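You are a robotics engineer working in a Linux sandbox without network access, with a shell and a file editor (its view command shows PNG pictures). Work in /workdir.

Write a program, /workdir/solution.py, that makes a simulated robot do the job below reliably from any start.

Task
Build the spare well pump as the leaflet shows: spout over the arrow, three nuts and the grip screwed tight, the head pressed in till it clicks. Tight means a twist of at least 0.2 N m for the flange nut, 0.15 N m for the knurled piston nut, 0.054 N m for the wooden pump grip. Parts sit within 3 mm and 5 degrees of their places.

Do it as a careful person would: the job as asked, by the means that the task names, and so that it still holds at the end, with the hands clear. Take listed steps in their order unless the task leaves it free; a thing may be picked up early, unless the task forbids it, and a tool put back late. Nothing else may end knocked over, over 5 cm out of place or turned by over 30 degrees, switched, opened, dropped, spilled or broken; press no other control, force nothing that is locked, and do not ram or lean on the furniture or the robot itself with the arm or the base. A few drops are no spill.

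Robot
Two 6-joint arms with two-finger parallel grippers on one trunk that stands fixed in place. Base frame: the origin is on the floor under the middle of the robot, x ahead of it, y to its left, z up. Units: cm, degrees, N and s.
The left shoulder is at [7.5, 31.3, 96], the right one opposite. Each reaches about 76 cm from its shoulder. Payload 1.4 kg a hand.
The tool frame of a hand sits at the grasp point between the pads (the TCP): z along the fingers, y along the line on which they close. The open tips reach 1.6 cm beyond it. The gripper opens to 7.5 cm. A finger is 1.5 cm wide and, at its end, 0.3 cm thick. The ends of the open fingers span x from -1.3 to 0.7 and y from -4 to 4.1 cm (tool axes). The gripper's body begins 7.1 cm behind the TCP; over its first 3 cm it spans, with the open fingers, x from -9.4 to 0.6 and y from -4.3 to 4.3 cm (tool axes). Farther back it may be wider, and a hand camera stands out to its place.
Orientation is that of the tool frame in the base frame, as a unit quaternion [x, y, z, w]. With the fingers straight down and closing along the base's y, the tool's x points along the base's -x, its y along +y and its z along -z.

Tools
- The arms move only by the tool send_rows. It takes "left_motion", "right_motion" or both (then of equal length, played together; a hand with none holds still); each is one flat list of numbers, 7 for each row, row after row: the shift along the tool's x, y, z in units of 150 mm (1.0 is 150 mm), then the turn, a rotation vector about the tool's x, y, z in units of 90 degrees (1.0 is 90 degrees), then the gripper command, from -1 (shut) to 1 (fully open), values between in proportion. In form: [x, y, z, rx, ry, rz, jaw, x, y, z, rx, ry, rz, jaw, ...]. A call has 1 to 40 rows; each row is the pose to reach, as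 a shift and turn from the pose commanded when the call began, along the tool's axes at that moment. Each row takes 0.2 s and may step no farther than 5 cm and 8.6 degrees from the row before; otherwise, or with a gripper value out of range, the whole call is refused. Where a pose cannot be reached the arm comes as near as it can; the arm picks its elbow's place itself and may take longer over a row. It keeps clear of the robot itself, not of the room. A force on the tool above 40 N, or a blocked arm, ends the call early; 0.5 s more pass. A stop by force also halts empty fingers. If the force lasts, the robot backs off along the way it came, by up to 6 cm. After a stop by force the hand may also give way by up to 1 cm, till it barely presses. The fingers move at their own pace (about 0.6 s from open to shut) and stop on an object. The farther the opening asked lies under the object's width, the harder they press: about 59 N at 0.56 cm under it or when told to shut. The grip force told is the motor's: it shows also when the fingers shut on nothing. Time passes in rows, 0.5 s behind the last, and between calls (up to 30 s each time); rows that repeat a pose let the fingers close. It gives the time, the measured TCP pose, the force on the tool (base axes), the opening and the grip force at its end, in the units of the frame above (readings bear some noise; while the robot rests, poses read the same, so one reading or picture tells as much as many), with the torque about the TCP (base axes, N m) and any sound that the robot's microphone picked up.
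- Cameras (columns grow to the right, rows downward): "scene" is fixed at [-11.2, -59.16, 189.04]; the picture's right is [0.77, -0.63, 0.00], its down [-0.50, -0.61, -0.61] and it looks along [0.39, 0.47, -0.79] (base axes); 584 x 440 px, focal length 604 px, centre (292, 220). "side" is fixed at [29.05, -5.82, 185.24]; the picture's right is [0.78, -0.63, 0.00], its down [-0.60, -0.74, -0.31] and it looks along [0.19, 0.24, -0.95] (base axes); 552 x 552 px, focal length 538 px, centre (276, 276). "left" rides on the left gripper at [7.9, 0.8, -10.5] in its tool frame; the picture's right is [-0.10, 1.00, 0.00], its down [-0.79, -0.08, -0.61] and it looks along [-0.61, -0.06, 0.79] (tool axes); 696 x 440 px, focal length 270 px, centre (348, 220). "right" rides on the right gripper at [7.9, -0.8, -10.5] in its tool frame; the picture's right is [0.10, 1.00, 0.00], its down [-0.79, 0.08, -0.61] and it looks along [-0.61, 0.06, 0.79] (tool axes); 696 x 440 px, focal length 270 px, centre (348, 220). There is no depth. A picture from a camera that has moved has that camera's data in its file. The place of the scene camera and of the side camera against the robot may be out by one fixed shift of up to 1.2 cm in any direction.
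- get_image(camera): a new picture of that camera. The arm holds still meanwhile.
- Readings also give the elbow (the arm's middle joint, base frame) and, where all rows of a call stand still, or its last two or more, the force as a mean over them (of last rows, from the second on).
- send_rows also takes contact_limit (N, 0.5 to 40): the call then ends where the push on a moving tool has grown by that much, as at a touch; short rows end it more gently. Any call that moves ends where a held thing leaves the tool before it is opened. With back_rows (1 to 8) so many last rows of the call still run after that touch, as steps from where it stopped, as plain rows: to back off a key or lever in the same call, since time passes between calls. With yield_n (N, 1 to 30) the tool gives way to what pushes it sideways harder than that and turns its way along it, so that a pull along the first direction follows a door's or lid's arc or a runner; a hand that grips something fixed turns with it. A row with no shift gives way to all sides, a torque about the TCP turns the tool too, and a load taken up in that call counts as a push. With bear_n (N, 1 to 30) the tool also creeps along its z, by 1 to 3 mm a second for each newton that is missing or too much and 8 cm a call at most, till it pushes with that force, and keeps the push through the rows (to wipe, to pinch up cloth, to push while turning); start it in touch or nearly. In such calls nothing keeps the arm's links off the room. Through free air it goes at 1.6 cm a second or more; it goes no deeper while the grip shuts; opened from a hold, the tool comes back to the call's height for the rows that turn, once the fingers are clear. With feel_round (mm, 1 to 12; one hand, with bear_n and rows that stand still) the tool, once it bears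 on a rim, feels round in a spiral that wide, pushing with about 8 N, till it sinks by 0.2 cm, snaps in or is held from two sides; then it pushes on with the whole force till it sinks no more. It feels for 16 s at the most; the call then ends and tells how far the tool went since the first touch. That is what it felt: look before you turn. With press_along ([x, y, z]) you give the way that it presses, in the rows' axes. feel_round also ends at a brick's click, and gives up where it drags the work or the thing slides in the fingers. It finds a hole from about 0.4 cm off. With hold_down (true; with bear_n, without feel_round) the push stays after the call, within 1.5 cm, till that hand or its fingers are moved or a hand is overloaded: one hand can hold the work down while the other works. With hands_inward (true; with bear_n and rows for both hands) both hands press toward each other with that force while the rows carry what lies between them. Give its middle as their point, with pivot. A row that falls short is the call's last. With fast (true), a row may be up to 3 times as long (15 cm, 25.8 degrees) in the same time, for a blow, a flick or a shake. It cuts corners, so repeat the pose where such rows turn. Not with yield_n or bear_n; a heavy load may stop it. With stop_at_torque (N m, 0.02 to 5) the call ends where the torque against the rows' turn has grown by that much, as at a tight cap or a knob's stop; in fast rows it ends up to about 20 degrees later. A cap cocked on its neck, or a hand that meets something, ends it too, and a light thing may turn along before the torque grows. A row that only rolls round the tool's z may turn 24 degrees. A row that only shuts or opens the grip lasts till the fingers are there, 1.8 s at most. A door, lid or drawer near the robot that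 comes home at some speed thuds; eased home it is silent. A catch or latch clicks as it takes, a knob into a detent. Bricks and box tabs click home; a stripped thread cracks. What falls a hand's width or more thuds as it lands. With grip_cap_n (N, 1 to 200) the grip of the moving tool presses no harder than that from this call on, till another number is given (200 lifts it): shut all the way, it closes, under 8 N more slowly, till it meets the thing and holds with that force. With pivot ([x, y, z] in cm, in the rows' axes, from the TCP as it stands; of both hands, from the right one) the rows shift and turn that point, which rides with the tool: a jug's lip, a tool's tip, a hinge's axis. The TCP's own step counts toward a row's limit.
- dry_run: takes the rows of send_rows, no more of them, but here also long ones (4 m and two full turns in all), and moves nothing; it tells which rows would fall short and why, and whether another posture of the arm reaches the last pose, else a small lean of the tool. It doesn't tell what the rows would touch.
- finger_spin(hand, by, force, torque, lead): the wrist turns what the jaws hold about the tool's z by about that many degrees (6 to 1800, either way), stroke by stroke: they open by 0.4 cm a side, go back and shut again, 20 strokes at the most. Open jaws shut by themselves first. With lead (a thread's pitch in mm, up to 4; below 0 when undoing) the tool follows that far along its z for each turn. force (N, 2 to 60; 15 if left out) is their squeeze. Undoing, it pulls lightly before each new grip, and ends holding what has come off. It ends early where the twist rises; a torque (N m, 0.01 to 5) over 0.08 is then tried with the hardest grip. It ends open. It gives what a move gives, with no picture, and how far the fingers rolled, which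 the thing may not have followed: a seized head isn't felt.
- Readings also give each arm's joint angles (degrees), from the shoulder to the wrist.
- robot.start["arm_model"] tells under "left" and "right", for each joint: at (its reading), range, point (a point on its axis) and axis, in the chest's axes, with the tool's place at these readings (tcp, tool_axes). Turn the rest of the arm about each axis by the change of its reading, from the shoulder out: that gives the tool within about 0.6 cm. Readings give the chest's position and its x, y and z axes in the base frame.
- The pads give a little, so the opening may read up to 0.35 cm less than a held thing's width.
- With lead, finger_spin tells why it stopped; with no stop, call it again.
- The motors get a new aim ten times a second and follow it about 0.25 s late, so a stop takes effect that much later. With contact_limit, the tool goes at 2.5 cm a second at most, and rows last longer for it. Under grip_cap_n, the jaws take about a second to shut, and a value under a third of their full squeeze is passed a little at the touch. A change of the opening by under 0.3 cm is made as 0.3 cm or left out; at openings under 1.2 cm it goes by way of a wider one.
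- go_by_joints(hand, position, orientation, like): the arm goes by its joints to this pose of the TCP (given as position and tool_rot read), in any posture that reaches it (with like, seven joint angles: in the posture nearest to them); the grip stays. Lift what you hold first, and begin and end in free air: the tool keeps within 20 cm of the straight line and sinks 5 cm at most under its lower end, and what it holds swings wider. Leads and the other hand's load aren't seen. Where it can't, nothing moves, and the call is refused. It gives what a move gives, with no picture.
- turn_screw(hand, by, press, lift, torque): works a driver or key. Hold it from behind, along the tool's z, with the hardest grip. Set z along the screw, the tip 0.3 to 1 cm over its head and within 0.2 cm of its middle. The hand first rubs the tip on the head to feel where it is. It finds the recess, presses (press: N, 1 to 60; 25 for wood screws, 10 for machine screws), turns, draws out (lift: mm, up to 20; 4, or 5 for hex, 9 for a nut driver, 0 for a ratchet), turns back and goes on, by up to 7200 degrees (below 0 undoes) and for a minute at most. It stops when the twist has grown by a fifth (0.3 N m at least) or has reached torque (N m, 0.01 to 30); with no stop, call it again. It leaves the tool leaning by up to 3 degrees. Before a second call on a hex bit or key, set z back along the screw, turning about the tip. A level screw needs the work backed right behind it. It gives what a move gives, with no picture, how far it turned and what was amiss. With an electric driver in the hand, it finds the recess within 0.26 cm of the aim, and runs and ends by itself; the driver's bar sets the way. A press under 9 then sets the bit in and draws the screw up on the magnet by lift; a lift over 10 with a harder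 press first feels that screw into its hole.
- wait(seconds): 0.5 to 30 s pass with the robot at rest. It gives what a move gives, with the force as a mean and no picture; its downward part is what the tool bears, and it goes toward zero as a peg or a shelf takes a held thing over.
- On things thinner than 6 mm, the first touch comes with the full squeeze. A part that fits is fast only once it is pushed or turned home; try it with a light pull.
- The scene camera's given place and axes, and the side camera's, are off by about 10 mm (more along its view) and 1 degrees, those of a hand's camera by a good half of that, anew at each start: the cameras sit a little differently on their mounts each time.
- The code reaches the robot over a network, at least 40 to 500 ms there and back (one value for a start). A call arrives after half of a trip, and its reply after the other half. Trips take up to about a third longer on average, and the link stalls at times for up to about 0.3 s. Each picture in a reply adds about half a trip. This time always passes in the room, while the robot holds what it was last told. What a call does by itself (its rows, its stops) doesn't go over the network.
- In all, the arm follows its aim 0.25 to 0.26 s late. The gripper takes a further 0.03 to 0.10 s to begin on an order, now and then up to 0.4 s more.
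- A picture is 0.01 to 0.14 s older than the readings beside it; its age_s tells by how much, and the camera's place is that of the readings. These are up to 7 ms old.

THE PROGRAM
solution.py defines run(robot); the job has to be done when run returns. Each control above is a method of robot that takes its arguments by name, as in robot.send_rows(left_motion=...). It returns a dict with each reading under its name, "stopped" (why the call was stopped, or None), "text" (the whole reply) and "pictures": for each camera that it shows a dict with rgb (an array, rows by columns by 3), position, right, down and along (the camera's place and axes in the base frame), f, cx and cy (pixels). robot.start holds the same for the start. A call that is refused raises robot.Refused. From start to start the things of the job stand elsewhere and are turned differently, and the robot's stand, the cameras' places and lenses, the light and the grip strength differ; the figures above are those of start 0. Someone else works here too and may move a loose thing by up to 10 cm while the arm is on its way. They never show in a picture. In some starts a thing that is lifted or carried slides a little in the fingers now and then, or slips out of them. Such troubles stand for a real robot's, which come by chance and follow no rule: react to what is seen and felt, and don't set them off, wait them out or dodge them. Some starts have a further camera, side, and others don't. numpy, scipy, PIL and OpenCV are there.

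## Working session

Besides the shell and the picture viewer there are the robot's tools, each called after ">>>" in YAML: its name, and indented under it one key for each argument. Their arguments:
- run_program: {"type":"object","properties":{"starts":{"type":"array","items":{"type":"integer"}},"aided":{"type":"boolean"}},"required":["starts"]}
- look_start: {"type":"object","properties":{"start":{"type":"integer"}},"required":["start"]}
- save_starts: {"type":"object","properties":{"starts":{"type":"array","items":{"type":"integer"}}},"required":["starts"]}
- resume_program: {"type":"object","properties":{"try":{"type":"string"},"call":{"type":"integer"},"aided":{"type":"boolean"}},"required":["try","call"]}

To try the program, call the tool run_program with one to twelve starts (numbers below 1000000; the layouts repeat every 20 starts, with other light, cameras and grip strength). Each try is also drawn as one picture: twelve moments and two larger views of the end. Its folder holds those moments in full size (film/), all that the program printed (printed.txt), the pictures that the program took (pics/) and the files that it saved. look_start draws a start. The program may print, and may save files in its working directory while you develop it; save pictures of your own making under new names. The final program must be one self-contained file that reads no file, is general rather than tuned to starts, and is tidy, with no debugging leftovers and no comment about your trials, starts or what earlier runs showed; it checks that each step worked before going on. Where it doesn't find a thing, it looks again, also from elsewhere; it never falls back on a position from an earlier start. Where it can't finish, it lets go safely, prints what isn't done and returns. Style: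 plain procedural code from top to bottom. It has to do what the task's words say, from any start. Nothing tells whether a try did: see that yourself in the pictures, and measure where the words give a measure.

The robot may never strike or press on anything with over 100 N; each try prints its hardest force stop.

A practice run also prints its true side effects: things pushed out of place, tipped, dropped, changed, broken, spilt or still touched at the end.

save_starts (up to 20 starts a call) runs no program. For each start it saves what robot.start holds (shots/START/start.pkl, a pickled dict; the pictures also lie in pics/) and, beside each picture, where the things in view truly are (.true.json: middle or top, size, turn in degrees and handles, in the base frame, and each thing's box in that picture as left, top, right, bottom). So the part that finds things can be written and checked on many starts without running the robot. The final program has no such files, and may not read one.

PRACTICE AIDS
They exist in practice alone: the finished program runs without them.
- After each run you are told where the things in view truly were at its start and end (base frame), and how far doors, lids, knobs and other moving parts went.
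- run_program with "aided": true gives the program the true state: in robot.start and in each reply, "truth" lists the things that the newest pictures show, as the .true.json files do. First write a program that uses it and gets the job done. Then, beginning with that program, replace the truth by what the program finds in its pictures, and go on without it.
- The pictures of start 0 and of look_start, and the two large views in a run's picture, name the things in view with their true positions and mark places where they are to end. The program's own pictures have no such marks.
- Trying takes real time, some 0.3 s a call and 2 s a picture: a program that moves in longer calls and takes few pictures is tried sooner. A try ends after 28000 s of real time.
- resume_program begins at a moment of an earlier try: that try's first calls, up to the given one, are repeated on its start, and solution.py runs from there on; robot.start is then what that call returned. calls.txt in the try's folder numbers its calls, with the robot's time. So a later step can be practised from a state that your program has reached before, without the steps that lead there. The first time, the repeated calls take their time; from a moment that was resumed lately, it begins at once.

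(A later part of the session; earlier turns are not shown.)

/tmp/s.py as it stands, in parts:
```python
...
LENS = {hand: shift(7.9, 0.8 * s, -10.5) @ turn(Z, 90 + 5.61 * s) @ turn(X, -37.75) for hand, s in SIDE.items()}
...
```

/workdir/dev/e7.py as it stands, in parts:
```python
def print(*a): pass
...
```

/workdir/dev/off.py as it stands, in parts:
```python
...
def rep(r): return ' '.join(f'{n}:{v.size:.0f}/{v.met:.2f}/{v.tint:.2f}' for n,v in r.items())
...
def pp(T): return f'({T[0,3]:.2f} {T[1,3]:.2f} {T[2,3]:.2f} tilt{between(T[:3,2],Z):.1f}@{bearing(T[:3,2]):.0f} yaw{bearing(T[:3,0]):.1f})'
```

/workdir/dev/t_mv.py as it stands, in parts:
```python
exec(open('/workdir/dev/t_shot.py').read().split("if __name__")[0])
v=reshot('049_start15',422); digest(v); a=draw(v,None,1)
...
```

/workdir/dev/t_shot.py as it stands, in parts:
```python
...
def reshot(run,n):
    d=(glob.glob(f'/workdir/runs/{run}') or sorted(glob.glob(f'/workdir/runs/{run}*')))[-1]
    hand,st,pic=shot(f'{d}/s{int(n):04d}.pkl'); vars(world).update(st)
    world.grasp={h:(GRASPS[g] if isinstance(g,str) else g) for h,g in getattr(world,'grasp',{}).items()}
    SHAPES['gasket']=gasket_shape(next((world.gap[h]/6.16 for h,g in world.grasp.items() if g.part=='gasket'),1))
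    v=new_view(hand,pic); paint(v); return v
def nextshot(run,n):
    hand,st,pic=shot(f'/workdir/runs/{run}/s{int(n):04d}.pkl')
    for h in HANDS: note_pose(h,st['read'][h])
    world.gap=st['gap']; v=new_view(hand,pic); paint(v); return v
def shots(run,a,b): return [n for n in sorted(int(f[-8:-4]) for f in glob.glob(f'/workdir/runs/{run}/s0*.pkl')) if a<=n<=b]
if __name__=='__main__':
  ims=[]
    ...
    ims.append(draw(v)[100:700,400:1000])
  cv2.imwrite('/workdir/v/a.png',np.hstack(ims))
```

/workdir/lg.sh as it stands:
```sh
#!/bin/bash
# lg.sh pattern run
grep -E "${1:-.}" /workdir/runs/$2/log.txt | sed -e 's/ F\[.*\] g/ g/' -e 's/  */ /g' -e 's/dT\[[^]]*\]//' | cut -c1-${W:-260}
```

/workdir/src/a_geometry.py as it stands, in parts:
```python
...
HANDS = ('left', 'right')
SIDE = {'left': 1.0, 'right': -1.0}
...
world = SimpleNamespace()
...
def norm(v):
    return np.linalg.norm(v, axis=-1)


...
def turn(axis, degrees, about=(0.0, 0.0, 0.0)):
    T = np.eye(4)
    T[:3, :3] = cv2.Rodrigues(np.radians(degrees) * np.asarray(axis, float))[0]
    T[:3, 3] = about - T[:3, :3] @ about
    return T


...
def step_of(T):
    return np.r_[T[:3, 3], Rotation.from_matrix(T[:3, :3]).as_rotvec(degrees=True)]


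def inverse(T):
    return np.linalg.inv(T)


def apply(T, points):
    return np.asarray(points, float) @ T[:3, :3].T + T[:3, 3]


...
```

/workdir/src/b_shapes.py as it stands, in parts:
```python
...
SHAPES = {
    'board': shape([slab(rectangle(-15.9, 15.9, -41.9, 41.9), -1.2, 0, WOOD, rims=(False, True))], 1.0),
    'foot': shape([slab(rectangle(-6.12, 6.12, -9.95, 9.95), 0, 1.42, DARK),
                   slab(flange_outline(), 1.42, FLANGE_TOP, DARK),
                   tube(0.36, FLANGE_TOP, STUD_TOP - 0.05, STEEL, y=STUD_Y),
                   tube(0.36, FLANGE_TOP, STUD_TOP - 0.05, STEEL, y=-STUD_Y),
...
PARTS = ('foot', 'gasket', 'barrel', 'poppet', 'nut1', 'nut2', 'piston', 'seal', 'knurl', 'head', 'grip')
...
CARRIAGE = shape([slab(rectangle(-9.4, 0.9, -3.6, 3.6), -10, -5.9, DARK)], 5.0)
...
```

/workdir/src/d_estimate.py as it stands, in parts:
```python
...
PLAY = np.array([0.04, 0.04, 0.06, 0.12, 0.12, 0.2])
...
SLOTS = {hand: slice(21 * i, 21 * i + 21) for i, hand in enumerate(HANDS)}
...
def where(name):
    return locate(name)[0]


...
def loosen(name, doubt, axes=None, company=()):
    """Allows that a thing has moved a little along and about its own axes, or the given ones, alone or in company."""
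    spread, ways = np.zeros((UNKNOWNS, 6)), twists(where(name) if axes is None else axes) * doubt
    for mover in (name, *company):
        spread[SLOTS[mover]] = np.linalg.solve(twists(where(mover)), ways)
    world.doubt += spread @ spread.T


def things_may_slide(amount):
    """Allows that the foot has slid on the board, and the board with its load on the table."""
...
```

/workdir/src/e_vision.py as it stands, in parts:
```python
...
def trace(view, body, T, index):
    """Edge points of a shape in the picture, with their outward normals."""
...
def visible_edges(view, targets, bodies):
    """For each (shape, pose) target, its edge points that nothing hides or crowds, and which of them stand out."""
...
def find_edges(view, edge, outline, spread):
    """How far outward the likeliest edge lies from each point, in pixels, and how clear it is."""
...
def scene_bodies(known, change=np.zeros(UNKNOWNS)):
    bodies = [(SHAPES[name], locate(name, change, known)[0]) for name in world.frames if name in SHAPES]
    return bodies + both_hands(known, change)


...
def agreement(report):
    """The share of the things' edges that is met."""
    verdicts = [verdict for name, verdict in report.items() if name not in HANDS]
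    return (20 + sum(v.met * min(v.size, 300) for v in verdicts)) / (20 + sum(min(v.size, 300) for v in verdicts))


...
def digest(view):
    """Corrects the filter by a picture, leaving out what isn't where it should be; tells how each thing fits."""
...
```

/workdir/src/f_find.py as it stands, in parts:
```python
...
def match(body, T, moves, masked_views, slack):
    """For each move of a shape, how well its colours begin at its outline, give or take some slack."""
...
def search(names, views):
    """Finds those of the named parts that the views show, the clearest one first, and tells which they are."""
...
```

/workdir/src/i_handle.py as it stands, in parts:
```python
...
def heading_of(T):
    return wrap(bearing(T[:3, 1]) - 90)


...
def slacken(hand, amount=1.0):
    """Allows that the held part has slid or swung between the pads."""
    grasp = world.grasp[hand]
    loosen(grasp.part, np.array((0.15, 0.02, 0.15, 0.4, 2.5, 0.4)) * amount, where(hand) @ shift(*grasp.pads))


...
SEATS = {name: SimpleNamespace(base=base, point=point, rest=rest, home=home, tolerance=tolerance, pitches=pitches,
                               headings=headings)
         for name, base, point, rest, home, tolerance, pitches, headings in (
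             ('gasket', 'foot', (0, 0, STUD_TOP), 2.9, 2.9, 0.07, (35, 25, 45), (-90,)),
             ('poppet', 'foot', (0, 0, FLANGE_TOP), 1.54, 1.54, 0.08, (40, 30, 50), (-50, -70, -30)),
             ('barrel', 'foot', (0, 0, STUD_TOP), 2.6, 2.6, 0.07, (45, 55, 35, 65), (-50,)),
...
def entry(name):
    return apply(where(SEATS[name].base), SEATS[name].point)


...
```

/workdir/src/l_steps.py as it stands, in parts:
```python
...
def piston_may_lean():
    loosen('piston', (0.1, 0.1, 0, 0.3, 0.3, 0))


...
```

```bash
cd /workdir && cat > dev/t_res.py <<'E'
exec(open('/workdir/dev/t_shot.py').read().split("if __name__")[0])
# residual arrows (x8) after digest
ims=[]
for n in sys.argv[2:]:
    v=reshot(sys.argv[1],n); r=digest(v); print(n,rep(r)); sd=np.sqrt(np.diag(world.doubt))
    print('  lens',step_of(inverse(LENS[v.hand])@world.frames[v.hand+' lens'].T),sd[SLOTS[v.hand+' lens']],'foot',pp(where('foot')),sd[SLOTS['foot']], 'f',v.f)
    k=2; im=cv2.resize((v.rgb[:,:,::-1]**0.8*255).astype(np.uint8),None,fx=k,fy=k,interpolation=cv2.INTER_CUBIC)
    bodies=scene_bodies({})
    for (body,T),(idx,o) in zip(bodies,visible_edges(v,bodies,bodies)):
        if body is CARRIAGE or not len(idx): continue
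        e=trace(v,body,T,idx); m,c=find_edges(v,e,o,2.0)
        for u,nn,mm,cc in zip(e.pixels,e.normals,m,c):
            if cc>0.05:
                a=((u+0.5)*k-0.5); cv2.line(im,tuple(a.round().astype(int)),tuple((a+nn*mm*k*5).round().astype(int)),(0,0,255) if abs(mm)>1 else (0,255,0),1)
    ims.append(im[::-1,::-1][250:880,300:1250])
cv2.imwrite('/workdir/v/a.png',np.vstack(ims))
E
python dev/t_res.py 051_start1 218 232
```

```text
218 board:328/1.00/0.98 head:108/0.92/0.77 grip:77/0.95/0.84 foot:1156/0.88/0.77 barrel:840/0.89/0.72 nut1:170/0.98/0.87 piston:198/0.96/0.47 knurl:190/0.93/0.78 left:231/0.98/0.84
  lens [ 0.16 -0.26 -0.13 -0.34  0.1   0.04] [0.   0.   0.   0.02 0.02 0.01] foot (54.22 2.09 73.22 tilt0.4@12 yaw179.3) [0.09 0.09 0.01 0.02 0.03 0.2 ] f 269.8
232 board:329/1.00/0.97 head:113/0.99/0.79 grip:80/0.99/0.86 foot:1071/0.83/0.70 barrel:836/0.88/0.76 nut1:170/0.98/0.84 piston:197/0.98/0.49 knurl:190/1.00/0.80 left:231/1.00/0.83
  lens [ 0.16 -0.26 -0.13 -0.34  0.1   0.04] [0.   0.   0.   0.02 0.02 0.01] foot (54.22 2.09 73.22 tilt0.4@14 yaw179.3) [0.09 0.09 0.01 0.02 0.03 0.2 ] f 269.8
```

View /workdir/v/a.png

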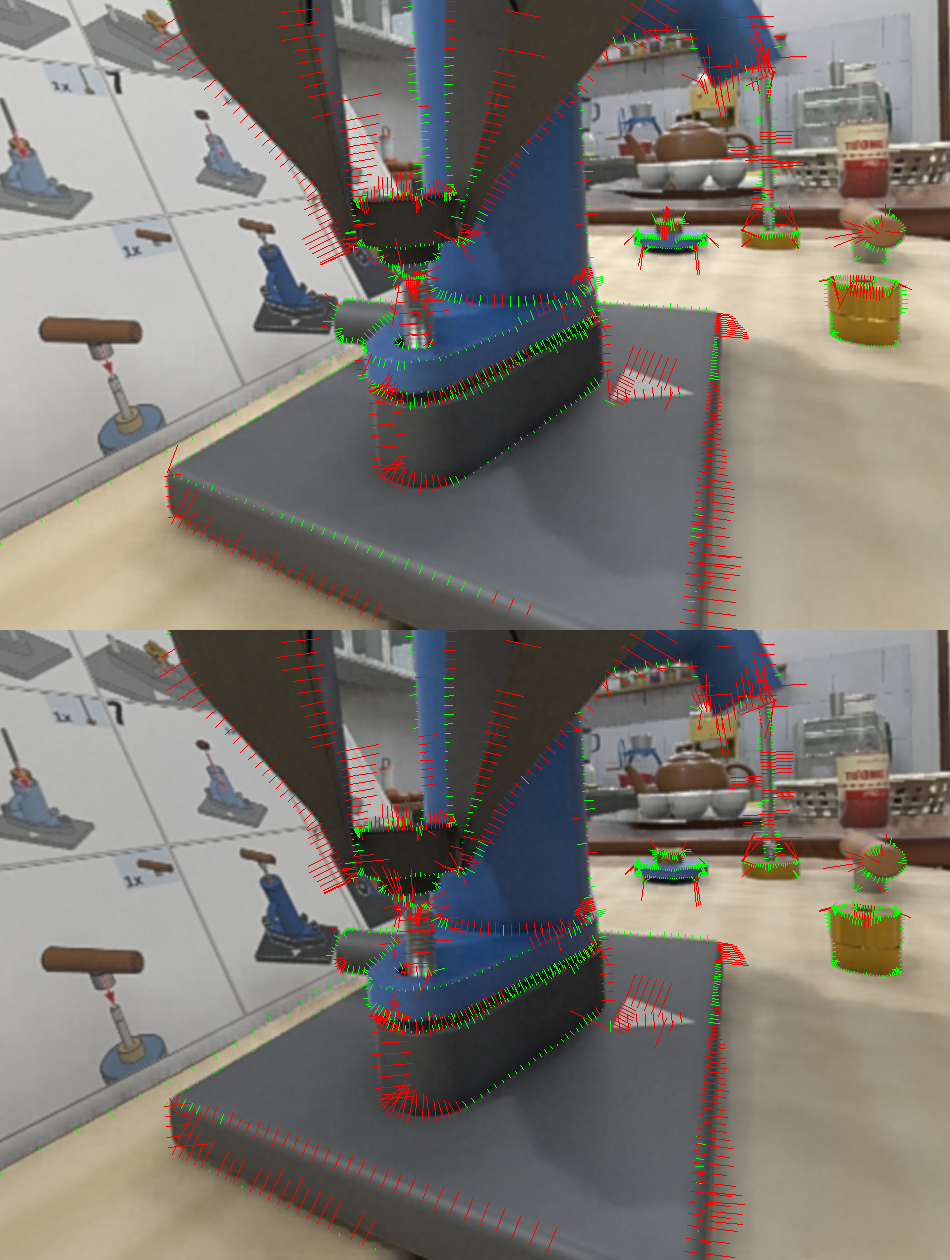

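```bash
cd /workdir && cat > dev/t_seq.py <<'E'
exec(open('/workdir/dev/t_shot.py').read().split("if __name__")[0])
run,a,b,name=sys.argv[1],int(sys.argv[2]),int(sys.argv[3]),sys.argv[4]
def forget(k):
    for h in HANDS: loosen(h+' lens',np.array((0.01,0.01,0.02,0.04,0.04,0.04))*k)
    for n in PARTS:
        if n in world.frames and world.frames[n].parent not in HANDS: loosen(n,np.array((0.01,0.01,0.005,0.05,0.05,0.1))*k)
for mode in sys.argv[5:]:
    print('mode',mode)
    for i,n in enumerate(shots(run,a,b)):
        v=reshot(run,n) if i==0 else nextshot(run,n)
        if 's' in mode: things_may_slide(1)
        if 'S' in mode: things_may_slide(2.5)
        if 'f' in mode: forget(1)
        if 'F' in mode: forget(3)
        r=digest(v)
        if v.hand==sys.argv[5] or True: print(n,v.hand[0],' '.join(f'{k[:4]}:{r[k].met*100:.0f}' for k in ('foot','barrel',name,'piston') if k in r),'off',where(name)[:3,3]-entry(name),pp(where('foot')))
E
python dev/t_seq.py 051_start1 197 235 nut1 s S sF
```

```text
mode s
197 r foot:97 barr:95 nut1:91 off [-0.42  0.3   2.21] (54.33 2.07 73.22 tilt0.4@10 yaw179.6)
198 l foot:91 barr:89 nut1:99 pist:89 off [-0.28  0.44  2.17] (54.20 1.97 73.22 tilt0.4@10 yaw179.5)
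207 r foot:96 barr:95 nut1:96 off [ 0.   -0.08  0.27] (54.28 2.14 73.22 tilt0.4@10 yaw179.6)
208 l foot:93 barr:89 nut1:98 pist:98 off [0.04 0.19 0.25] (54.19 1.89 73.22 tilt0.4@11 yaw179.2)
217 r foot:95 barr:94 nut1:84 off [-0.01 -0.05  0.39] (54.25 2.12 73.22 tilt0.4@11 yaw179.7)
218 l foot:92 barr:89 nut1:98 pist:95 off [-0.01  0.1   0.39] (54.22 1.98 73.22 tilt0.4@11 yaw179.3)
220 r foot:96 barr:95 nut1:44 off [-0.09 -0.18 -0.3 ] (54.26 2.11 73.22 tilt0.4@11 yaw179.7)
221 l foot:95 barr:89 nut1:98 pist:89 off [ 0.01 -0.03 -0.23] (54.18 1.92 73.22 tilt0.4@11 yaw179.5)
223 r foot:93 barr:95 nut1:74 off [-0.07 -0.15  0.68] (54.27 2.11 73.22 tilt0.4@11 yaw179.8)
224 l foot:92 barr:87 nut1:98 pist:93 off [-0.11  0.11  0.62] (54.21 1.89 73.22 tilt0.4@12 yaw179.1)
231 r foot:93 barr:95 nut1:92 off [ 0.01 -0.08  0.36] (54.27 2.11 73.22 tilt0.4@12 yaw179.7)
232 l foot:90 barr:90 nut1:98 pist:97 off [0.03 0.12 0.35] (54.18 1.91 73.22 tilt0.4@12 yaw179.1)
234 r foot:96 barr:94 nut1:38 off [-0.04 -0.25 -0.28] (54.27 2.09 73.22 tilt0.4@12 yaw179.7)
235 l foot:95 barr:90 nut1:97 pist:89 off [ 0.09 -0.09 -0.19] (54.17 1.88 73.22 tilt0.4@12 yaw179.6)
mode S
197 r foot:97 barr:94 nut1:88 off [-0.44  0.29  2.21] (54.35 2.05 73.22 tilt0.4@9 yaw179.5)
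198 l foot:89 barr:91 nut1:97 pist:89 off [-0.26  0.4   2.16] (54.21 1.97 73.22 tilt0.4@10 yaw179.5)
207 r foot:96 barr:94 nut1:88 off [-0.02 -0.09  0.26] (54.30 2.13 73.22 tilt0.4@10 yaw179.5)
208 l foot:93 barr:89 nut1:98 pist:98 off [0.05 0.18 0.24] (54.19 1.87 73.22 tilt0.4@10 yaw179.2)
217 r foot:95 barr:94 nut1:92 off [-0.04 -0.08  0.38] (54.28 2.13 73.22 tilt0.4@10 yaw179.6)
218 l foot:92 barr:88 nut1:98 pist:95 off [-0.01  0.09  0.38] (54.22 1.96 73.22 tilt0.4@11 yaw179.3)
220 r foot:96 barr:94 nut1:34 off [-0.13 -0.22 -0.3 ] (54.29 2.12 73.22 tilt0.4@11 yaw179.7)
221 l foot:96 barr:88 nut1:98 pist:89 off [ 0.02 -0.03 -0.23] (54.17 1.89 73.22 tilt0.4@11 yaw179.6)
223 r foot:93 barr:95 nut1:77 off [-0.12 -0.2   0.68] (54.29 2.12 73.22 tilt0.4@11 yaw179.7)
224 l foot:92 barr:88 nut1:98 pist:93 off [-0.11  0.11  0.62] (54.20 1.85 73.22 tilt0.4@11 yaw179.0)
231 r foot:93 barr:95 nut1:96 off [-0.03 -0.13  0.36] (54.29 2.12 73.22 tilt0.4@11 yaw179.7)
232 l foot:91 barr:91 nut1:98 pist:97 off [0.03 0.13 0.35] (54.16 1.87 73.22 tilt0.4@12 yaw179.1)
234 r foot:96 barr:95 nut1:35 off [-0.09 -0.31 -0.29] (54.30 2.11 73.22 tilt0.4@12 yaw179.7)
235 l foot:94 barr:89 nut1:98 pist:89 off [ 0.12 -0.09 -0.2 ] (54.13 1.84 73.22 tilt0.4@12 yaw179.8)
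mode sF
197 r foot:96 barr:95 nut1:92 off [-0.39  0.32  2.21] (54.28 2.04 73.22 tilt0.5@22 yaw179.6)
198 l foot:92 barr:90 nut1:99 pist:90 off [-0.29  0.54  2.19] (54.22 1.84 73.23 tilt0.4@15 yaw179.5)
207 r foot:94 barr:96 nut1:90 off [ 0.04 -0.03  0.29] (54.25 2.06 73.23 tilt0.4@26 yaw179.7)
208 l foot:96 barr:87 nut1:97 pist:98 off [0.07 0.35 0.23] (54.25 1.71 73.25 tilt0.4@4 yaw179.7)
217 r foot:94 barr:95 nut1:75 off [0.05 0.02 0.38] (54.26 2.01 73.25 tilt0.4@17 yaw179.9)
218 l foot:97 barr:88 nut1:97 pist:95 off [0.02 0.27 0.35] (54.29 1.78 73.26 tilt0.5@-3 yaw180.0)
220 r foot:95 barr:95 nut1:41 off [ 0.02 -0.1  -0.32] (54.25 1.99 73.26 tilt0.5@10 yaw-179.8)
221 l foot:98 barr:86 nut1:99 pist:89 off [ 0.04  0.1  -0.28] (54.23 1.79 73.24 tilt0.5@0 yaw-180.0)
223 r foot:91 barr:96 nut1:76 off [-0.   -0.06  0.64] (54.28 2.00 73.25 tilt0.5@13 yaw-179.8)
224 l foot:97 barr:88 nut1:97 pist:94 off [-0.05  0.27  0.56] (54.31 1.71 73.28 tilt0.4@-8 yaw180.0)
231 r foot:91 barr:95 nut1:86 off [0.12 0.02 0.31] (54.26 1.96 73.28 tilt0.4@10 yaw-179.9)
232 l foot:98 barr:88 nut1:99 pist:95 off [0.09 0.29 0.29] (54.29 1.71 73.28 tilt0.4@-9 yaw-180.0)
234 r foot:95 barr:94 nut1:62 off [ 0.08 -0.15 -0.32] (54.27 1.95 73.27 tilt0.4@8 yaw-179.8)
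235 l foot:97 barr:87 nut1:97 pist:92 off [ 0.19  0.02 -0.28] (54.19 1.77 73.26 tilt0.4@-6 yaw-179.7)
```

```bash
cd /workdir && cat > dev/t_ent.py <<'E'
exec(open('/workdir/dev/t_shot.py').read().split("if __name__")[0])
import re
def events(run):
    Ls=open(f'/workdir/runs/{run}/log.txt').read().split('\n'); ev=[]; looks=[]; cur=None
    for l in Ls:
        if l.startswith('>> watch'): looks=[]
        m=re.match(r'#(\d+) look',l)
        if m:
            looks.append(int(m.group(1)))
            o=cur and re.search(cur+r' d\[.*?\] off\[(.*?)\]',l)
            if o and len(looks)%2==0 and float(o.group(1).split()[2])<-0.42:
                if cur in('nut1','nut2','knurl','seal','head','grip'): ev.append((run,cur,looks[-6:]))
                cur=None
        if l.startswith('>> enter'): cur=l.split()[-1]
    return ev
def forget(k):
    for h in HANDS: loosen(h+' lens',np.array((0.01,0.01,0.02,0.04,0.04,0.04))*k)
    for n in PARTS:
        if n in world.frames and world.frames[n].parent not in HANDS: loosen(n,np.array((0.01,0.01,0.005,0.05,0.05,0.1))*k)
def shake(h,k):
    play=np.arange(6,12)+SLOTS[h].start; world.doubt[play,play]+=(k*PLAY)**2
evs=[e for r in ('051_start1','051_start9','051_start15','051_start13') for e in events(r)]
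for mode in sys.argv[1:]:
    res=[];mets=[]
    for run,name,ns in evs:
        offs=[]
        for i,n in enumerate(ns):
            v=reshot(run,n) if i==0 else nextshot(run,n)
            if i==0:
                holder=world.frames[name].parent
                if 'L' in mode: world.covered|={k for k in world.frames if k in SHAPES and (k=='board' or norm((where(k)[:3,3]-entry(name))[:2])>10)}
            if i in(0,len(ns)-2): slacken(holder)
            if 'p' in mode: shake(v.hand,3)
            if 'P' in mode: shake(v.hand,6)
            if 's' in mode: things_may_slide(1)
            if 'f' in mode: forget(1)
            if 'F' in mode: forget(3)
            if 'l' in mode: loosen(v.hand+' lens',np.array((0.01,0.01,0.02,0.04,0.04,0.04))*3)
            if 'r' in mode and SEATS[name].base=='piston' and i%2==0: piston_may_lean()
            r=digest(v); mets.append(agreement(r))
            h=heading_of(where(holder)); o=apply(turn(Z,-h),where(name)[:3,3]-entry(name)); offs.append((o[0],o[1]*SIDE[holder]))
        res.append(np.r_[offs[-3],offs[-1]])
    res=np.array(res); print(mode,'in: mean',res[:,2:].mean(0),'sd',res[:,2:].std(0),'rms %.3f'%np.sqrt((res[:,2:]**2).sum(1).mean()),'met %.3f'%np.mean(mets))
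    print('    ',' '.join(f'{e[1][:4]}({r[2]*100:.0f},{r[3]*100:.0f})' for e,r in zip(evs,res)),flush=True)
E
(OMP_NUM_THREADS=1 python dev/t_ent.py a p LP > v/e1.txt 2>&1 &  OMP_NUM_THREADS=1 python dev/t_ent.py psF LPlr pfr > v/e2.txt 2>&1; wait); cat v/e1.txt v/e2.txt
```

```text
a in: mean [-0.02 -0.  ] sd [0.11 0.06] rms 0.132 met 0.932
     nut1(-3,-6) nut2(-2,-4) seal(-16,7) knur(-3,1) head(-10,5) grip(-5,6) nut1(-9,-2) nut2(-6,-15) seal(-0,-8) knur(2,-2) head(-9,-2) grip(-9,6) nut1(6,-6) nut2(5,0) seal(-13,3) knur(38,13) nut1(-5,-0) nut2(-4,-4)
p in: mean [-0.03  0.01] sd [0.11 0.07] rms 0.132 met 0.939
     nut1(-7,2) nut2(3,1) seal(7,5) knur(-2,2) head(-11,-1) grip(-8,12) nut1(-15,4) nut2(-6,-14) seal(-9,-7) knur(-1,-8) head(-10,-4) grip(-9,4) nut1(9,-0) nut2(-1,2) seal(-17,4) knur(33,16) nut1(-7,4) nut2(-2,-5)
LP in: mean [-0.02 -0.  ] sd [0.12 0.07] rms 0.138 met 0.932
     nut1(-5,2) nut2(2,-4) seal(5,5) knur(-8,1) head(-11,1) grip(-8,12) nut1(-15,0) nut2(1,-14) seal(-14,-7) knur(0,-7) head(-13,-5) grip(-5,0) nut1(16,0) nut2(5,-4) seal(-16,5) knur(34,13) nut1(-6,5) nut2(3,-5)
psF in: mean [-0.06  0.01] sd [0.21 0.05] rms 0.224 met 0.943
     nut1(-46,10) nut2(-2,2) seal(6,6) knur(-18,2) head(-24,-1) grip(58,6) nut1(-16,3) nut2(-11,-1) seal(-12,-8) knur(7,-5) head(-16,-8) grip(-5,-6) nut1(-6,1) nut2(-5,0) seal(-25,3) knur(22,7) nut1(-14,5) nut2(-5,5)
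LPlr in: mean [ 0.1  -0.01] sd [0.34 0.06] rms 0.364 met 0.918
     nut1(-24,5) nut2(-2,-2) seal(42,7) knur(-13,-1) head(-13,1) grip(73,4) nut1(-19,2) nut2(-6,-10) seal(-14,-7) knur(79,-7) head(-12,-6) grip(86,-10) nut1(13,-0) nut2(2,-4) seal(-16,4) knur(18,8) nut1(-11,7) nut2(-2,-2)
pfr in: mean [0.02 0.  ] sd [0.24 0.06] rms 0.244 met 0.939
     nut1(-16,5) nut2(-0,2) seal(48,14) knur(-4,2) head(-13,-1) grip(75,3) nut1(-19,2) nut2(-8,-12) seal(-7,-6) knur(2,-5) head(-11,-7) grip(-8,-2) nut1(17,-0) nut2(-0,-1) seal(-17,3) knur(20,8) nut1(-10,4) nut2(-3,-3)
```

```bash
cd /workdir && W=230 ./lg.sh "." 051_start15 | awk '/^>>>> put the knurled/{c++} c>=1' | sed -e 's/lag\[[^]]*\] \[[^]]*\]//' | grep -v -E "^#[0-9]+ t[0-9]+ . n1 " | sed -n '14,52p' | cut -c1-220;  W=230 ./lg.sh "." 051_start15 | awk '/^>>>> put the knurled/{c++} c==2' | head -8
```

```text
#559 t802 l n12 (48.22 8.30 99.75 h-27.9 p90.8 r0.1)  g2.18/35.7 
#560 t804 l n3 (51.92 6.57 99.68 h-44.8 p91.2 r-1.2)  g2.18/35.4 
>> watch right
#561 t807 r n11 (44.56 -1.06 106.73 h40.0 p49.9 r0.2)  g7.47/0.1 
#562 look r  boar:386/97 barr:277/100 pist:150/91 knur:83/95 righ:251/100 | knurl d[-0.11 0.13 -0.07] off[-0.22 0.3 1.67] tilt1.2
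#563 look l  pist:265/80 knur:275/84 left:230/94 | knurl d[-0.02 -0.03 0.01] off[-0.25 0.27 1.68] tilt1.0
>> expect knurl 83/0.95/0.61 275/0.84/0.69
>> enter left knurl
#571 look r  boar:378/97 barr:278/99 pist:131/86 knur:82/77 righ:251/100 | knurl d[0.02 0.02 0.06] off[0.02 0. 0.32] tilt0.2
#572 look l  pist:350/88 knur:240/83 left:230/100 | knurl d[ 0.02 0.05 -0.1 ] off[ 0.3 -0.22 0.22] tilt0.6
#574 look r  boar:370/96 barr:282/100 pist:125/88 knur:82/98 righ:251/100 | knurl d[ 0.08 0.02 -0.12] off[-0.19 0.21 0.18] tilt0.2
#575 look l  knur:262/84 left:230/100 pist:332/37/t88! | knurl d[ 0. -0. -0.] off[-0.19 0.21 0.18] tilt0.2
#579 look r  boar:376/98 barr:279/100 pist:131/90 knur:82/88 righ:251/100 | knurl d[0.02 0.02 0.03] off[-0.01 -0.01 0.33] tilt0.1
#580 look l  pist:333/72 knur:254/83 left:230/100 | knurl d[-0.01 -0.01 0. ] off[-0.02 -0.02 0.33] tilt0.2
#581 t821 l n8 (52.25 6.32 97.48 h-45.0 p90.9 r-0.3)  g2.18/35.8 
#582 look r  boar:346/97 barr:286/100 pist:112/89 knur:82/93 righ:251/100 | knurl d[0. 0.03 0.11] off[ 0.06 0.01 -0.44] tilt1.4
#583 look l  pist:336/81 knur:205/97 left:238/99 | knurl d[ 0.16 -0.23 0.03] off[ 0.23 -0.23 -0.42] tilt1.5
#584 t827 l n14 (52.43 6.45 96.14 h-44.9 p100.6 r2.4)  g2.18/35.8 
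#585 look r  boar:319/98 barr:324/99 pist:93/87 knur:107/80 righ:251/100 | knurl d[-0.25 0.26 0.19] off[ 0.3 0.18 -1.37] tilt8.1
#586 look l  barr:345/100 pist:203/77 knur:213/98 left:223/100 | knurl d[ 0.16 -0.17 0.18] off[ 0.14 -0.05 -1.19] tilt5.8
!!!! Trouble('the knurl does not slide down the rod') ['thread_on']
>> free_hands 
#587 t830 l n2 (52.21 6.49 92.83 h-45.2 p94.0 r-1.0)  g4.29/0.0 {'grip_cap_n': 200} 
#588 t831 l n2 (49.45 9.30 92.32 h-45.2 p93.9 r-1.1)  g4.29/0.0 
>> park left
#589 t834 l n10 (26.73 37.84 101.05 h-9.9 p20.0 r-0.7)  g4.29/0.1 
>> park right
#590 t838 r n11 (27.07 -38.09 100.97 h9.9 p20.0 r-0.1)  g7.47/0.1 
#591 t840 l n3 (36.11 43.90 98.89 h-25.1 p20.0 r-0.3)  g7.47/0.0 
#593 t842 l n5 (43.88 29.94 97.92 h-35.2 p25.1 r-0.0)  g0.0/46.0 
#595 t845 l n5 (30.06 20.07 98.00 h-10.0 p0.4 r-0.4)  g7.51/0.1 
#597 t847 l n4 (38.02 8.16 102.12 h-15.2 p25.1 r-0.2)  g0.0/46.0 
>> park left
#599 t850 l n8 (26.85 38.02 100.94 h-9.6 p20.3 r-0.0)  g0.0/46.1 
#600 t852 r n3 (35.95 -43.67 99.09 h24.8 p20.1 r-0.1)  g7.47/0.0 
#602 t854 r n5 (44.00 -29.63 98.06 h35.2 p24.9 r0.1)  g0.0/46.1 
#604 t856 r n5 (29.76 -20.00 98.02 h10.4 p0.2 r-0.1)  g7.51/0.1 
#606 t858 r n4 (37.83 -8.06 102.16 h15.1 p25.0 r0.2)  g0.0/46.4 
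>> park right
>>>> put the knurled nut on
>> reach left knurl (52.45 6.08 97.39 h-51.3 p54.6 r3.6)
#609 t869 l n10 (50.11 8.51 99.78 h-51.2 p54.6 r3.5) lag[-0.19 -0.03 0.08] [-0.1 0.1 -0. ] g4.25/0.0 
#610 look l  boar:321/100 grip:115/98 barr:471/84 pist:163/91 left:283/97 knur:241/40/t1! |
>> expect knurl 241/0.40/0.01
!!!! Trouble('the knurl is not where it should be') ['thread_on', 'bring_in', 'reach', 'expect']
>> free_hands 
>> park right
```

```bash
cd /workdir && f() { sed -e 's/lag\[[^]]*\] \[[^]]*\]//' | grep -v -E "^#[0-9]+ t[0-9]+ . n1 " | cut -c1-200; }; W=300 ./lg.sh "." 051_start1 | awk '/^>>>> tighten the knurled/{c++} c==1' | f | sed -n '8,34p'; echo ...; W=300 ./lg.sh "." 051_start1 | awk '/^>>>> tighten the knurled/{c++} c==2' | f | grep -B7 -m1 '!!!!'; echo ...;  W=300 ./lg.sh "." 051_start1 | awk '/^>>>> screw the grip/{c++} c==1' | f | grep -B24 -m1 '!!!!'; echo ...; W=300 ./lg.sh "." 051_start9 | awk '/^>>>> screw the grip/{c++} c==1' | f | grep -B14 -m1 '!!!!'
```

```text
#1453 t2083 r n2 (53.28 0.49 94.49 h69.9 p84.9 r0.2)  g2.57/0.1 
#1454 look r  barr:485/84 pist:226/87 righ:128/100 |
#1457 t2086 r n3 (54.13 1.99 94.44 h70.0 p84.5 r0.7)  g0.72/57.2 {'grip_cap_n': 200} 
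#1458 t2089 r n12 (54.07 1.70 102.63 h69.8 p83.2 r1.6)  g0.72/56.9 
>> watch left
#1462 t2094 l n10 (44.29 2.89 97.69 h-10.4 p64.4 r-0.3)  g7.5/0.0 
#1463 look l  boar:101/100 barr:213/99 pist:286/100 left:196/100 | piston d[-0. 0.71 -0.23] off[-0.66 0.14 -1.31] tilt2.9
#1464 look r  pist:455/99 righ:216/29/t65! | piston d[ 0.24 -0.04 -0.03] off[-0.42 0.1 -1.34] tilt2.1
>> seat knurl 13.91
>> expect knurl 96/0.83/0.82
>> expect seal 169/0.90/0.80
>> begin_strokes left knurl -15 -95 p90
#1466 t2098 l n7 (50.95 5.29 93.22 h-55.0 p89.6 r-0.5)  g3.8/0.1 
#1467 look l  barr:606/80 pist:181/92 seal:171/99 left:158/100 knur:87/40/t40! | piston d[ 0.1 -0.02 -0.03] off[-0.25 0.08 -1.36] tilt1.7
>> expect knurl 87/0.40/0.40
!!!! Trouble('the knurl is not where it should be') ['tighten_knurl', 'run_down', 'begin_strokes', 'expect']
>> free_hands 
#1468 t2100 l n2 (50.95 5.34 93.20 h-55.2 p89.8 r-0.6)  g5.2/0.1 {'grip_cap_n': 200} 
#1469 t2101 l n3 (48.32 8.53 93.29 h-55.3 p89.6 r-0.7)  g5.2/0.1 
>> watch left
#1470 t2104 l n7 (44.40 3.51 95.59 h-10.6 p65.0 r0.1)  g7.5/0.1 
#1471 t2107 r n15 (53.69 1.96 95.07 h70.1 p82.1 r0.9)  g0.72/57.1 
#1472 look l  boar:183/100 barr:460/96 pist:122/90 left:69/79 | piston d[ 0.01 -0.02 -0. ] off[-0.43 0.14 -9.85] tilt0.8
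#1473 look r  barr:435/95 pist:211/100 righ:217/34/t67! | piston d[ 0.11 0.01 -0.02] off[-0.32 0.12 -9.87] tilt0.8
#1474 t2109 r n2 (53.94 2.02 95.53 h69.8 p82.9 r-0.6)  g2.63/0.0 {'grip_cap_n': 200} 
#1475 t2110 r n3 (52.36 -1.65 95.82 h69.6 p83.0 r-0.2)  g2.63/0.0 
>> seat piston 10.20
...
>> watch left
#1513 t2165 l n10 (44.52 4.73 97.25 h-20.3 p64.3 r-0.4)  g7.44/0.0 
#1514 look l  boar:226/100 head:154/91 barr:309/82 pist:316/58 left:196/97 | piston d[-0.13 -0.36 -0.11] off[-0.76 -0.91 -1.28] tilt3.2
#1515 look r  pist:461/95 righ:214/17/t64! | piston d[ 0.01 -0.01 -0. ] off[-0.75 -0.92 -1.28] tilt3.3
>> seat knurl 14.36
>> expect knurl 84/0.69/0.49
>> expect seal 151/0.44/0.41
!!!! Trouble('the seal is not where it should be') ['tighten_knurl', 'expect']
...
#1800 t2536 l n36 (53.69 2.70 93.04 h-84.7 p92.1 r-0.2)  g2.22/0.1 {'fast': True} 
#1801 t2545 l n36 (53.77 2.74 93.00 h-84.8 p92.0 r-0.0)  g2.16/0.1 {'fast': True} 
#1802 t2554 l n36 (53.70 2.72 93.04 h-84.9 p92.0 r0.1)  g2.15/0.1 {'fast': True} 
#1803 t2563 l n36 (53.81 2.68 92.78 h-84.9 p92.1 r-0.2)  g2.15/0.0 {'fast': True} 
#1804 t2572 l n36 (53.57 2.75 92.90 h-85.0 p92.1 r0.1)  g2.15/0.1 {'fast': True} 
#1805 t2581 l n36 (53.73 2.66 93.08 h-85.0 p91.9 r0.1)  g2.22/0.0 {'fast': True} 
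#1806 t2583 l n5 (53.19 2.52 92.70 h-45.4 p91.6 r-0.4)  g2.22/0.0 
#1807 t2584 r n4 (54.08 2.18 97.57 h45.2 p40.2 r-1.7)  g2.05/56.5 
#1808 t2586 r n8 (54.00 2.09 97.54 h33.3 p40.6 r-1.8)  g2.05/57.3 
#1809 t2588 r n8 (54.00 2.05 97.57 h21.5 p40.5 r-1.7)  g2.05/56.2 
#1810 t2590 l n2 (53.17 2.51 92.70 h-45.4 p91.6 r-0.4)  g2.22/0.0 
#1811 t2593 r n13 (54.10 2.06 97.54 h44.3 p40.8 r-1.8)  g2.05/57.1 
#1812 t2594 l n3 (53.35 2.68 92.75 h-44.4 p91.6 r0.0)  g0.72/57.1 {'grip_cap_n': 200} 
#1813 t2597 r n9 (53.79 1.81 97.04 h45.1 p39.6 r-1.6)  g2.05/57.2 
#1814 t2599 r n7 (53.68 2.06 97.01 h33.8 p39.6 r-1.6)  g2.05/57.1 
#1815 t2601 r n7 (53.72 2.03 97.03 h21.9 p39.7 r-1.7)  g2.05/57.3 
#1816 t2602 l n2 (53.28 2.62 92.90 h-45.0 p92.0 r0.1)  g2.22/0.1 
#1817 t2606 r n17 (54.05 2.14 97.50 h44.6 p40.9 r-1.7)  g2.05/56.9 
#1818 t2607 l n3 (50.24 5.52 92.55 h-45.2 p91.8 r0.1)  g2.22/0.0 
#1819 t2608 r n4 (54.14 2.17 97.43 h44.8 p41.2 r-2.0)  g2.05/57.0 
#1820 look l  head:295/95 grip:210/94 barr:670/76 pist:73/53 left:154/94 | grip d[-0. -0.01 0.13] off[ 0.22 0.2 -1.06] tilt0.6
>> begin_strokes left neck -85 -5 p92
#1822 look l  head:310/97 grip:215/90 barr:717/71 left:158/97 pist:75/26/t92! | grip d[ 0. 0. -0.01] off[ 0.15 0.24 -1.08] tilt0.4
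>> expect piston 75/0.26/0.92
!!!! Trouble('the piston is not where it should be') ['screw_on_grip', 'begin_strokes', 'expect']
...
#760 t1165 r n7 (52.53 2.30 96.82 h34.9 p39.7 r-1.2)  g2.07/49.6 
#761 t1167 r n7 (52.55 2.30 96.84 h23.2 p39.5 r-1.4)  g2.07/49.8 
#762 t1168 l n2 (51.83 3.20 92.88 h-44.9 p91.7 r-0.4)  g2.15/0.0 
#763 t1172 r n17 (52.88 2.51 97.37 h44.8 p40.4 r-0.6)  g2.07/50.2 
#764 t1173 l n2 (49.10 5.93 92.61 h-44.6 p91.4 r-0.3)  g2.15/0.0 
#765 t1174 r n2 (52.59 2.46 97.36 h45.0 p41.6 r-0.6)  g2.07/50.3 
#766 look l  head:333/91 barr:649/78 grip:265/93 pist:60/100 left:176/93 | grip d[ 0. -0.02 -0.03] off[ 0.2 -0.3 -1.49] tilt0.6
#767 t1176 r n2 (52.55 2.48 97.31 h45.0 p41.6 r-0.7)  g3.98/0.0 {'grip_cap_n': 200} 
#768 t1177 r n3 (50.59 0.64 100.22 h45.1 p41.5 r-0.4)  g3.98/0.0 
>> park right
#770 t1181 r n11 (27.09 -37.97 101.03 h9.9 p20.1 r-0.1)  g3.98/0.0 
#771 t1182 l n2 (51.87 3.23 93.18 h-44.8 p92.3 r-0.2)  g2.15/0.1 
#772 t1184 l n9 (52.21 3.44 93.07 h-70.4 p92.1 r0.1)  g2.15/0.0 
#773 t1186 l n3 (52.21 3.42 93.03 h-70.6 p91.9 r-0.1)  g1.56/27.9 {'grip_cap_n': 30} 
!!!! Trouble('the piston is not between the fingers') ['screw_on_grip', 'shut_on']
```

```bash
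cd /workdir && python dev/mont.py 051_start1 1463 1464 1467 1514 1820 1822 -c 350 100 1050 700 -s 0.72 -n 3
```

```text
(no output)
```

View /workdir/v/a.png

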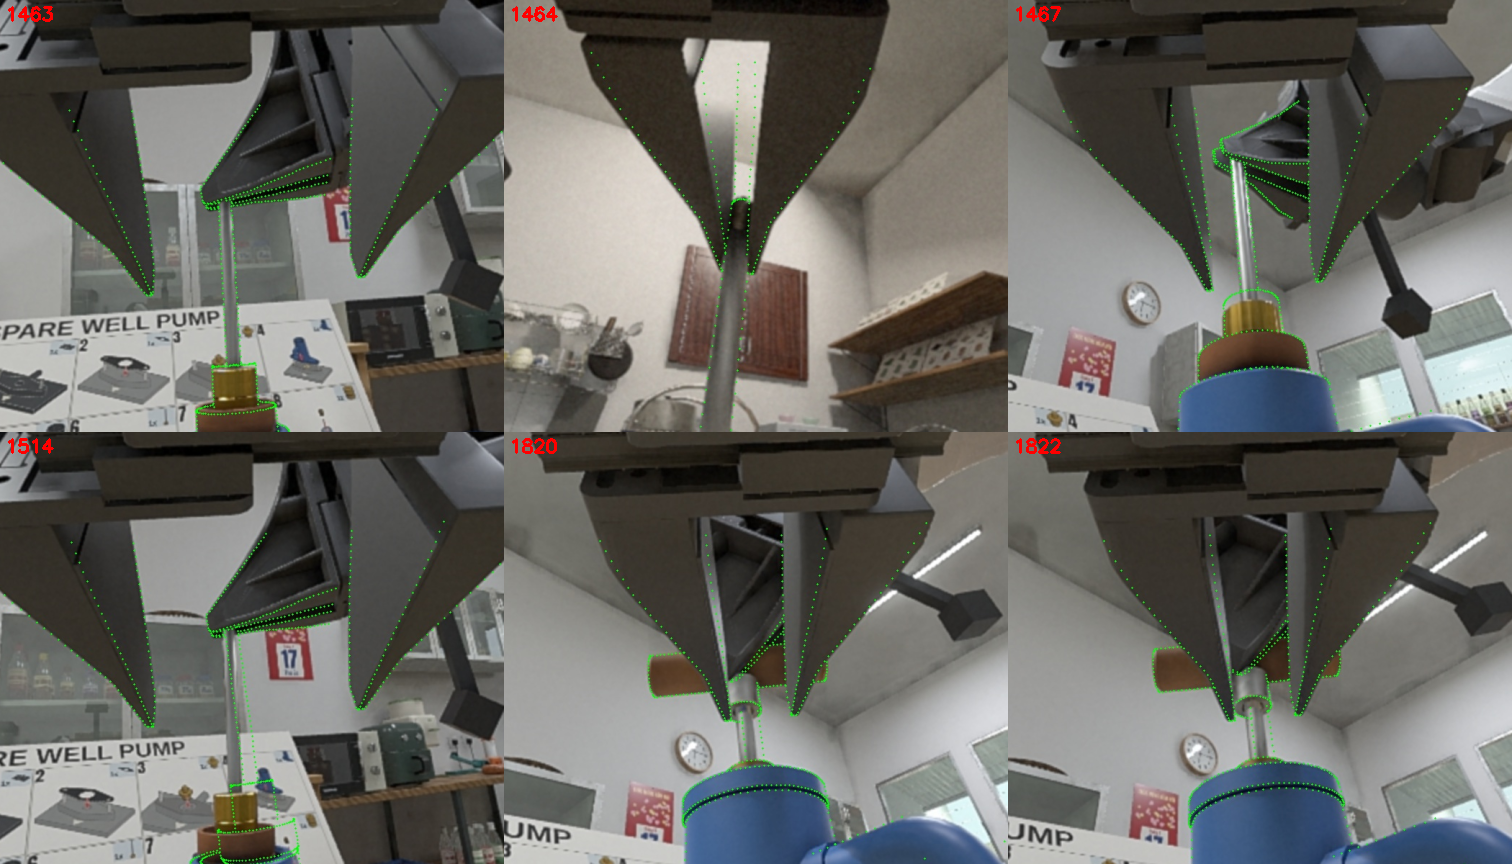

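```bash
cd /workdir && g() { awk -v k=$2 '/^>>>> screw the grip/{c++} c==k' runs/$1/log.txt | sed -e 's/  */ /g' | grep -E "look|^>>|n36|^#[0-9]+ t[0-9]+ r n(7|8|9|4|5|6) " | sed -E 's/ lag\[[^]]*\] \[[^]]*\]//; s/dT\[[^]]*\] //; s/\{.*//; s/ (head|barr|left|righ|boar|foot|nut1|nut2):[^ ]*//g' | cut -c1-150; }; g 051_start9 1 | awk '/enter/{p=1} p' | sed -n '6,60p' | grep -v -E "n36.*" ; echo; g 051_start1 1 | awk '/enter/{p=1} p' | sed -n '4,24p'| grep -v n36; echo; g 051_start1 2 | grep -v n36 | head -40
```

```text
#713 look r grip:251/96 pist:109/95 | grip d[-0. 0.01 0. ] off[-0.03 -0.1 -0.5 ] tilt0.8
#714 t1017 r n5 (52.45 2.72 97.72 h45.1 p39.8 r1.2) F[-1.9, -2.1, -0.6] T[-0.02, -0.02, 0.02] g2.07/49.9 
#715 look l grip:251/93 pist:69/100 | grip d[-0.01 -0.04 0.04] off[ 0.05 -0.08 -1.01] tilt0.5
#716 look r grip:242/94 pist:100/95 | grip d[-0. 0. -0.01] off[ 0. -0.04 -1.02] tilt0.2
>> begin_strokes left neck -85 -5 p92
#719 look l grip:256/92 pist:80/95 | grip d[-0.01 0.02 0. ] off[-0.02 -0.03 -1.01] tilt0.3
>> expect piston 80/0.95/0.95
#730 t1092 r n4 (52.66 2.53 97.52 h45.3 p40.1 r0.2) F[2.1, 1.7, 1.8] T[-0.06, -0.01, 0.06] g2.07/49.9 
#731 t1094 r n8 (52.64 2.54 97.51 h33.9 p39.9 r0.1) F[2.1, 0.8, 1.1] T[0.0, 0.01, 0.06] g2.07/50.1 
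#732 t1096 r n8 (52.65 2.44 97.52 h21.9 p40.1 r0.0) F[2.6, 2.1, 1.8] T[-0.19, 0.07, 0.03] g2.07/50.0 
#736 t1104 r n8 (52.54 2.24 96.96 h45.3 p39.0 r0.1) F[0.5, 0.6, 14.7] T[-0.08, -0.04, -0.04] g2.07/50.1 
#737 t1106 r n7 (52.44 2.36 96.96 h33.8 p39.2 r-0.1) F[-0.4, 1.1, 14.0] T[-0.09, -0.05, 0.07] g2.07/49.8 
#738 t1108 r n7 (52.45 2.33 96.97 h22.2 p39.0 r-0.3) F[-1.1, -0.8, 12.2] T[-0.06, -0.15, 0.05] g2.07/50.1 
#743 look l grip:272/92 pist:68/100 | grip d[ 0.03 -0.08 -0.08] off[ 0.16 -0.16 -1.4 ] tilt1.1
>> begin_strokes left neck -85 -5 p92
#745 look l grip:287/91 pist:72/100 | grip d[ 0.01 -0.01 0.02] off[ 0.16 -0.14 -1.39] tilt1.0
>> expect piston 72/1.00/0.96
#753 t1150 r n4 (52.79 2.43 97.38 h45.3 p40.3 r-0.5) F[2.1, 1.2, 0.0] T[-0.04, -0.07, -0.03] g2.07/49.9 
#754 t1153 r n8 (52.75 2.42 97.35 h33.7 p40.3 r-0.8) F[-2.1, -1.0, -1.2] T[-0.01, -0.08, -0.03] g2.07/50.0 
#755 t1155 r n8 (52.69 2.34 97.36 h21.9 p40.4 r-0.8) F[-1.7, -0.8, 1.0] T[-0.1, -0.01, 0.03] g2.07/49.6 
#759 t1163 r n8 (52.55 2.16 96.86 h45.1 p39.6 r-0.8) F[-0.4, -0.2, 12.4] T[-0.03, -0.02, -0.04] g2.07/49.6 
#760 t1165 r n7 (52.53 2.30 96.82 h34.9 p39.7 r-1.2) F[1.9, 0.6, 15.2] T[-0.1, -0.02, 0.2] g2.07/49.6 
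#761 t1167 r n7 (52.55 2.30 96.84 h23.2 p39.5 r-1.4) F[-1.3, -1.0, 13.6] T[-0.07, -0.09, 0.21] g2.07/49.8 
#766 look l grip:265/93 pist:60/100 | grip d[ 0. -0.02 -0.03] off[ 0.2 -0.3 -1.49] tilt0.6
>> park right
>> free_hands 
>> park right
>> park left
>> park left
#786 t1206 r n7 (29.92 -10.00 106.06 h0.4 p18.3 r0.3) F[-1.0, -2.3, -2.0] T[0.04, -0.01, 0.05] g0.0/38.5 
#788 t1208 r n5 (33.89 -15.06 100.05 h-34.7 p10.1 r-0.3) F[0.6, -0.4, 1.6] T[-0.01, 0.02, 0.03] g7.49/0.1 
#790 t1211 r n5 (38.04 -28.08 99.94 h-0.4 p14.9 r-0.2) F[-2.9, -0.7, -2.1] T[-0.02, 0.01, -0.03] g0.0/35.5 
#792 t1214 r n8 (35.98 -22.10 101.03 h64.8 p17.8 r-0.1) F[-2.0, -0.2, -2.1] T[0.0, -0.02, -0.01] g7.45/0.2 
>> park right
#794 t1216 r n7 (27.05 -37.92 101.11 h10.1 p20.2 r-0.3) F[0.7, -0.9, 0.5] T[-0.03, -0.04, 0.01] g7.45/0.0 
>> search []
>> search []

#1787 t2507 r n7 (54.08 2.11 97.81 h45.0 p39.6 r-1.2) F[0.3, 0.6, -1.2] T[0.0, 0.0, -0.02] g2.08/56.7 
#1788 look l grip:224/94 pist:64/90 | grip d[-0.01 -0.02 0.01] off[-0.05 -0.03 -0.76] tilt0.1
#1789 look r grip:282/92 pist:106/95 | grip d[ 0.06 -0.04 -0.03] off[ 0.01 -0.08 -0.79] tilt0.2
#1790 t2510 r n4 (54.24 2.16 97.73 h44.8 p40.6 r-1.6) F[4.4, 2.7, 4.7] T[-0.1, -0.04, 0.06] g2.08/57.0 
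#1791 look l grip:223/93 pist:67/57 | grip d[ 0.01 -0. 0.08] off[ 0.31 0.2 -0.81] tilt1.0
#1792 look r grip:288/92 pist:122/100 | grip d[ 0.03 -0.02 -0.02] off[ 0.32 0.2 -0.83] tilt1.0
>> begin_strokes left neck -85 -5 p92
#1795 look l grip:205/79 pist:76/58 | grip d[ 0.01 -0.01 -0.02] off[ 0.34 0.16 -0.89] tilt0.7
>> expect piston 76/0.58/0.90
#1807 t2584 r n4 (54.08 2.18 97.57 h45.2 p40.2 r-1.7) F[0.8, 0.9, 0.8] T[-0.04, 0.02, 0.01] g2.05/56.5 
#1808 t2586 r n8 (54.00 2.09 97.54 h33.3 p40.6 r-1.8) F[-0.4, -1.1, -1.1] T[0.0, 0.02, -0.01] g2.05/57.3 
#1809 t2588 r n8 (54.00 2.05 97.57 h21.5 p40.5 r-1.7) F[2.1, 1.8, 2.0] T[-0.08, 0.12, 0.02] g2.05/56.2 
#1813 t2597 r n9 (53.79 1.81 97.04 h45.1 p39.6 r-1.6) F[0.7, 2.0, 15.4] T[-0.1, -0.02, -0.01] g2.05/57.2 
#1814 t2599 r n7 (53.68 2.06 97.01 h33.8 p39.6 r-1.6) F[2.0, 0.9, 15.2] T[-0.06, -0.01, -0.01] g2.05/57.1 

>>>> screw the grip on
>> reach right grip (54.20 2.14 97.64 h43.4 p48.9 r0.1)
#1849 look r grip:216/66 pist:96/90 |
>> expect grip 216/0.66/0.35
#1851 look r grip:270/74 pist:111/95 |
>> watch left
#1860 look l grip:270/95 pist:85/75 | grip d[-0.02 0. 0.05] off[ 0.23 0.13 -1.1 ] tilt0.7
#1861 look r grip:325/98 pist:126/95 | grip d[-0.07 0.04 0.02] off[ 0.15 0.18 -1.08] tilt0.7
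>> begin_strokes left neck -85 -25 p92
#1864 look l grip:212/91 pist:77/58 | grip d[ 0. -0. 0.] off[ 0.11 0.21 -1.11] tilt0.6
>> expect piston 77/0.58/0.88
#1878 t2758 r n4 (53.99 2.01 97.17 h43.9 p49.9 r-0.8) F[2.8, 2.4, 2.0] T[-0.03, 0.06, 0.0] g2.05/57.4 
#1879 t2761 r n8 (53.96 1.96 97.19 h32.1 p50.3 r-0.8) F[-0.1, -0.5, 0.3] T[-0.05, -0.05, 0.01] g2.05/57.0 
#1880 t2763 r n7 (53.93 1.96 97.18 h20.0 p50.2 r-0.8) F[0.0, -0.5, -0.5] T[-0.01, -0.05, 0.01] g2.05/57.0 
#1885 t2773 r n7 (53.61 1.93 96.59 h33.5 p49.3 r-1.5) F[0.9, -0.1, 12.1] T[-0.07, -0.27, 0.23] g2.05/56.4 
#1886 t2775 r n7 (53.68 1.94 96.59 h21.7 p48.8 r-1.4) F[-0.7, -0.8, 13.5] T[-0.08, -0.27, 0.24] g2.05/57.4 
#1891 look l grip:213/90 pist:65/51 | grip d[0. 0.08 0.1 ] off[ 0.2 -0.01 -1.37] tilt0.5
>> park right
>> free_hands 
>> park right
>> park left
```

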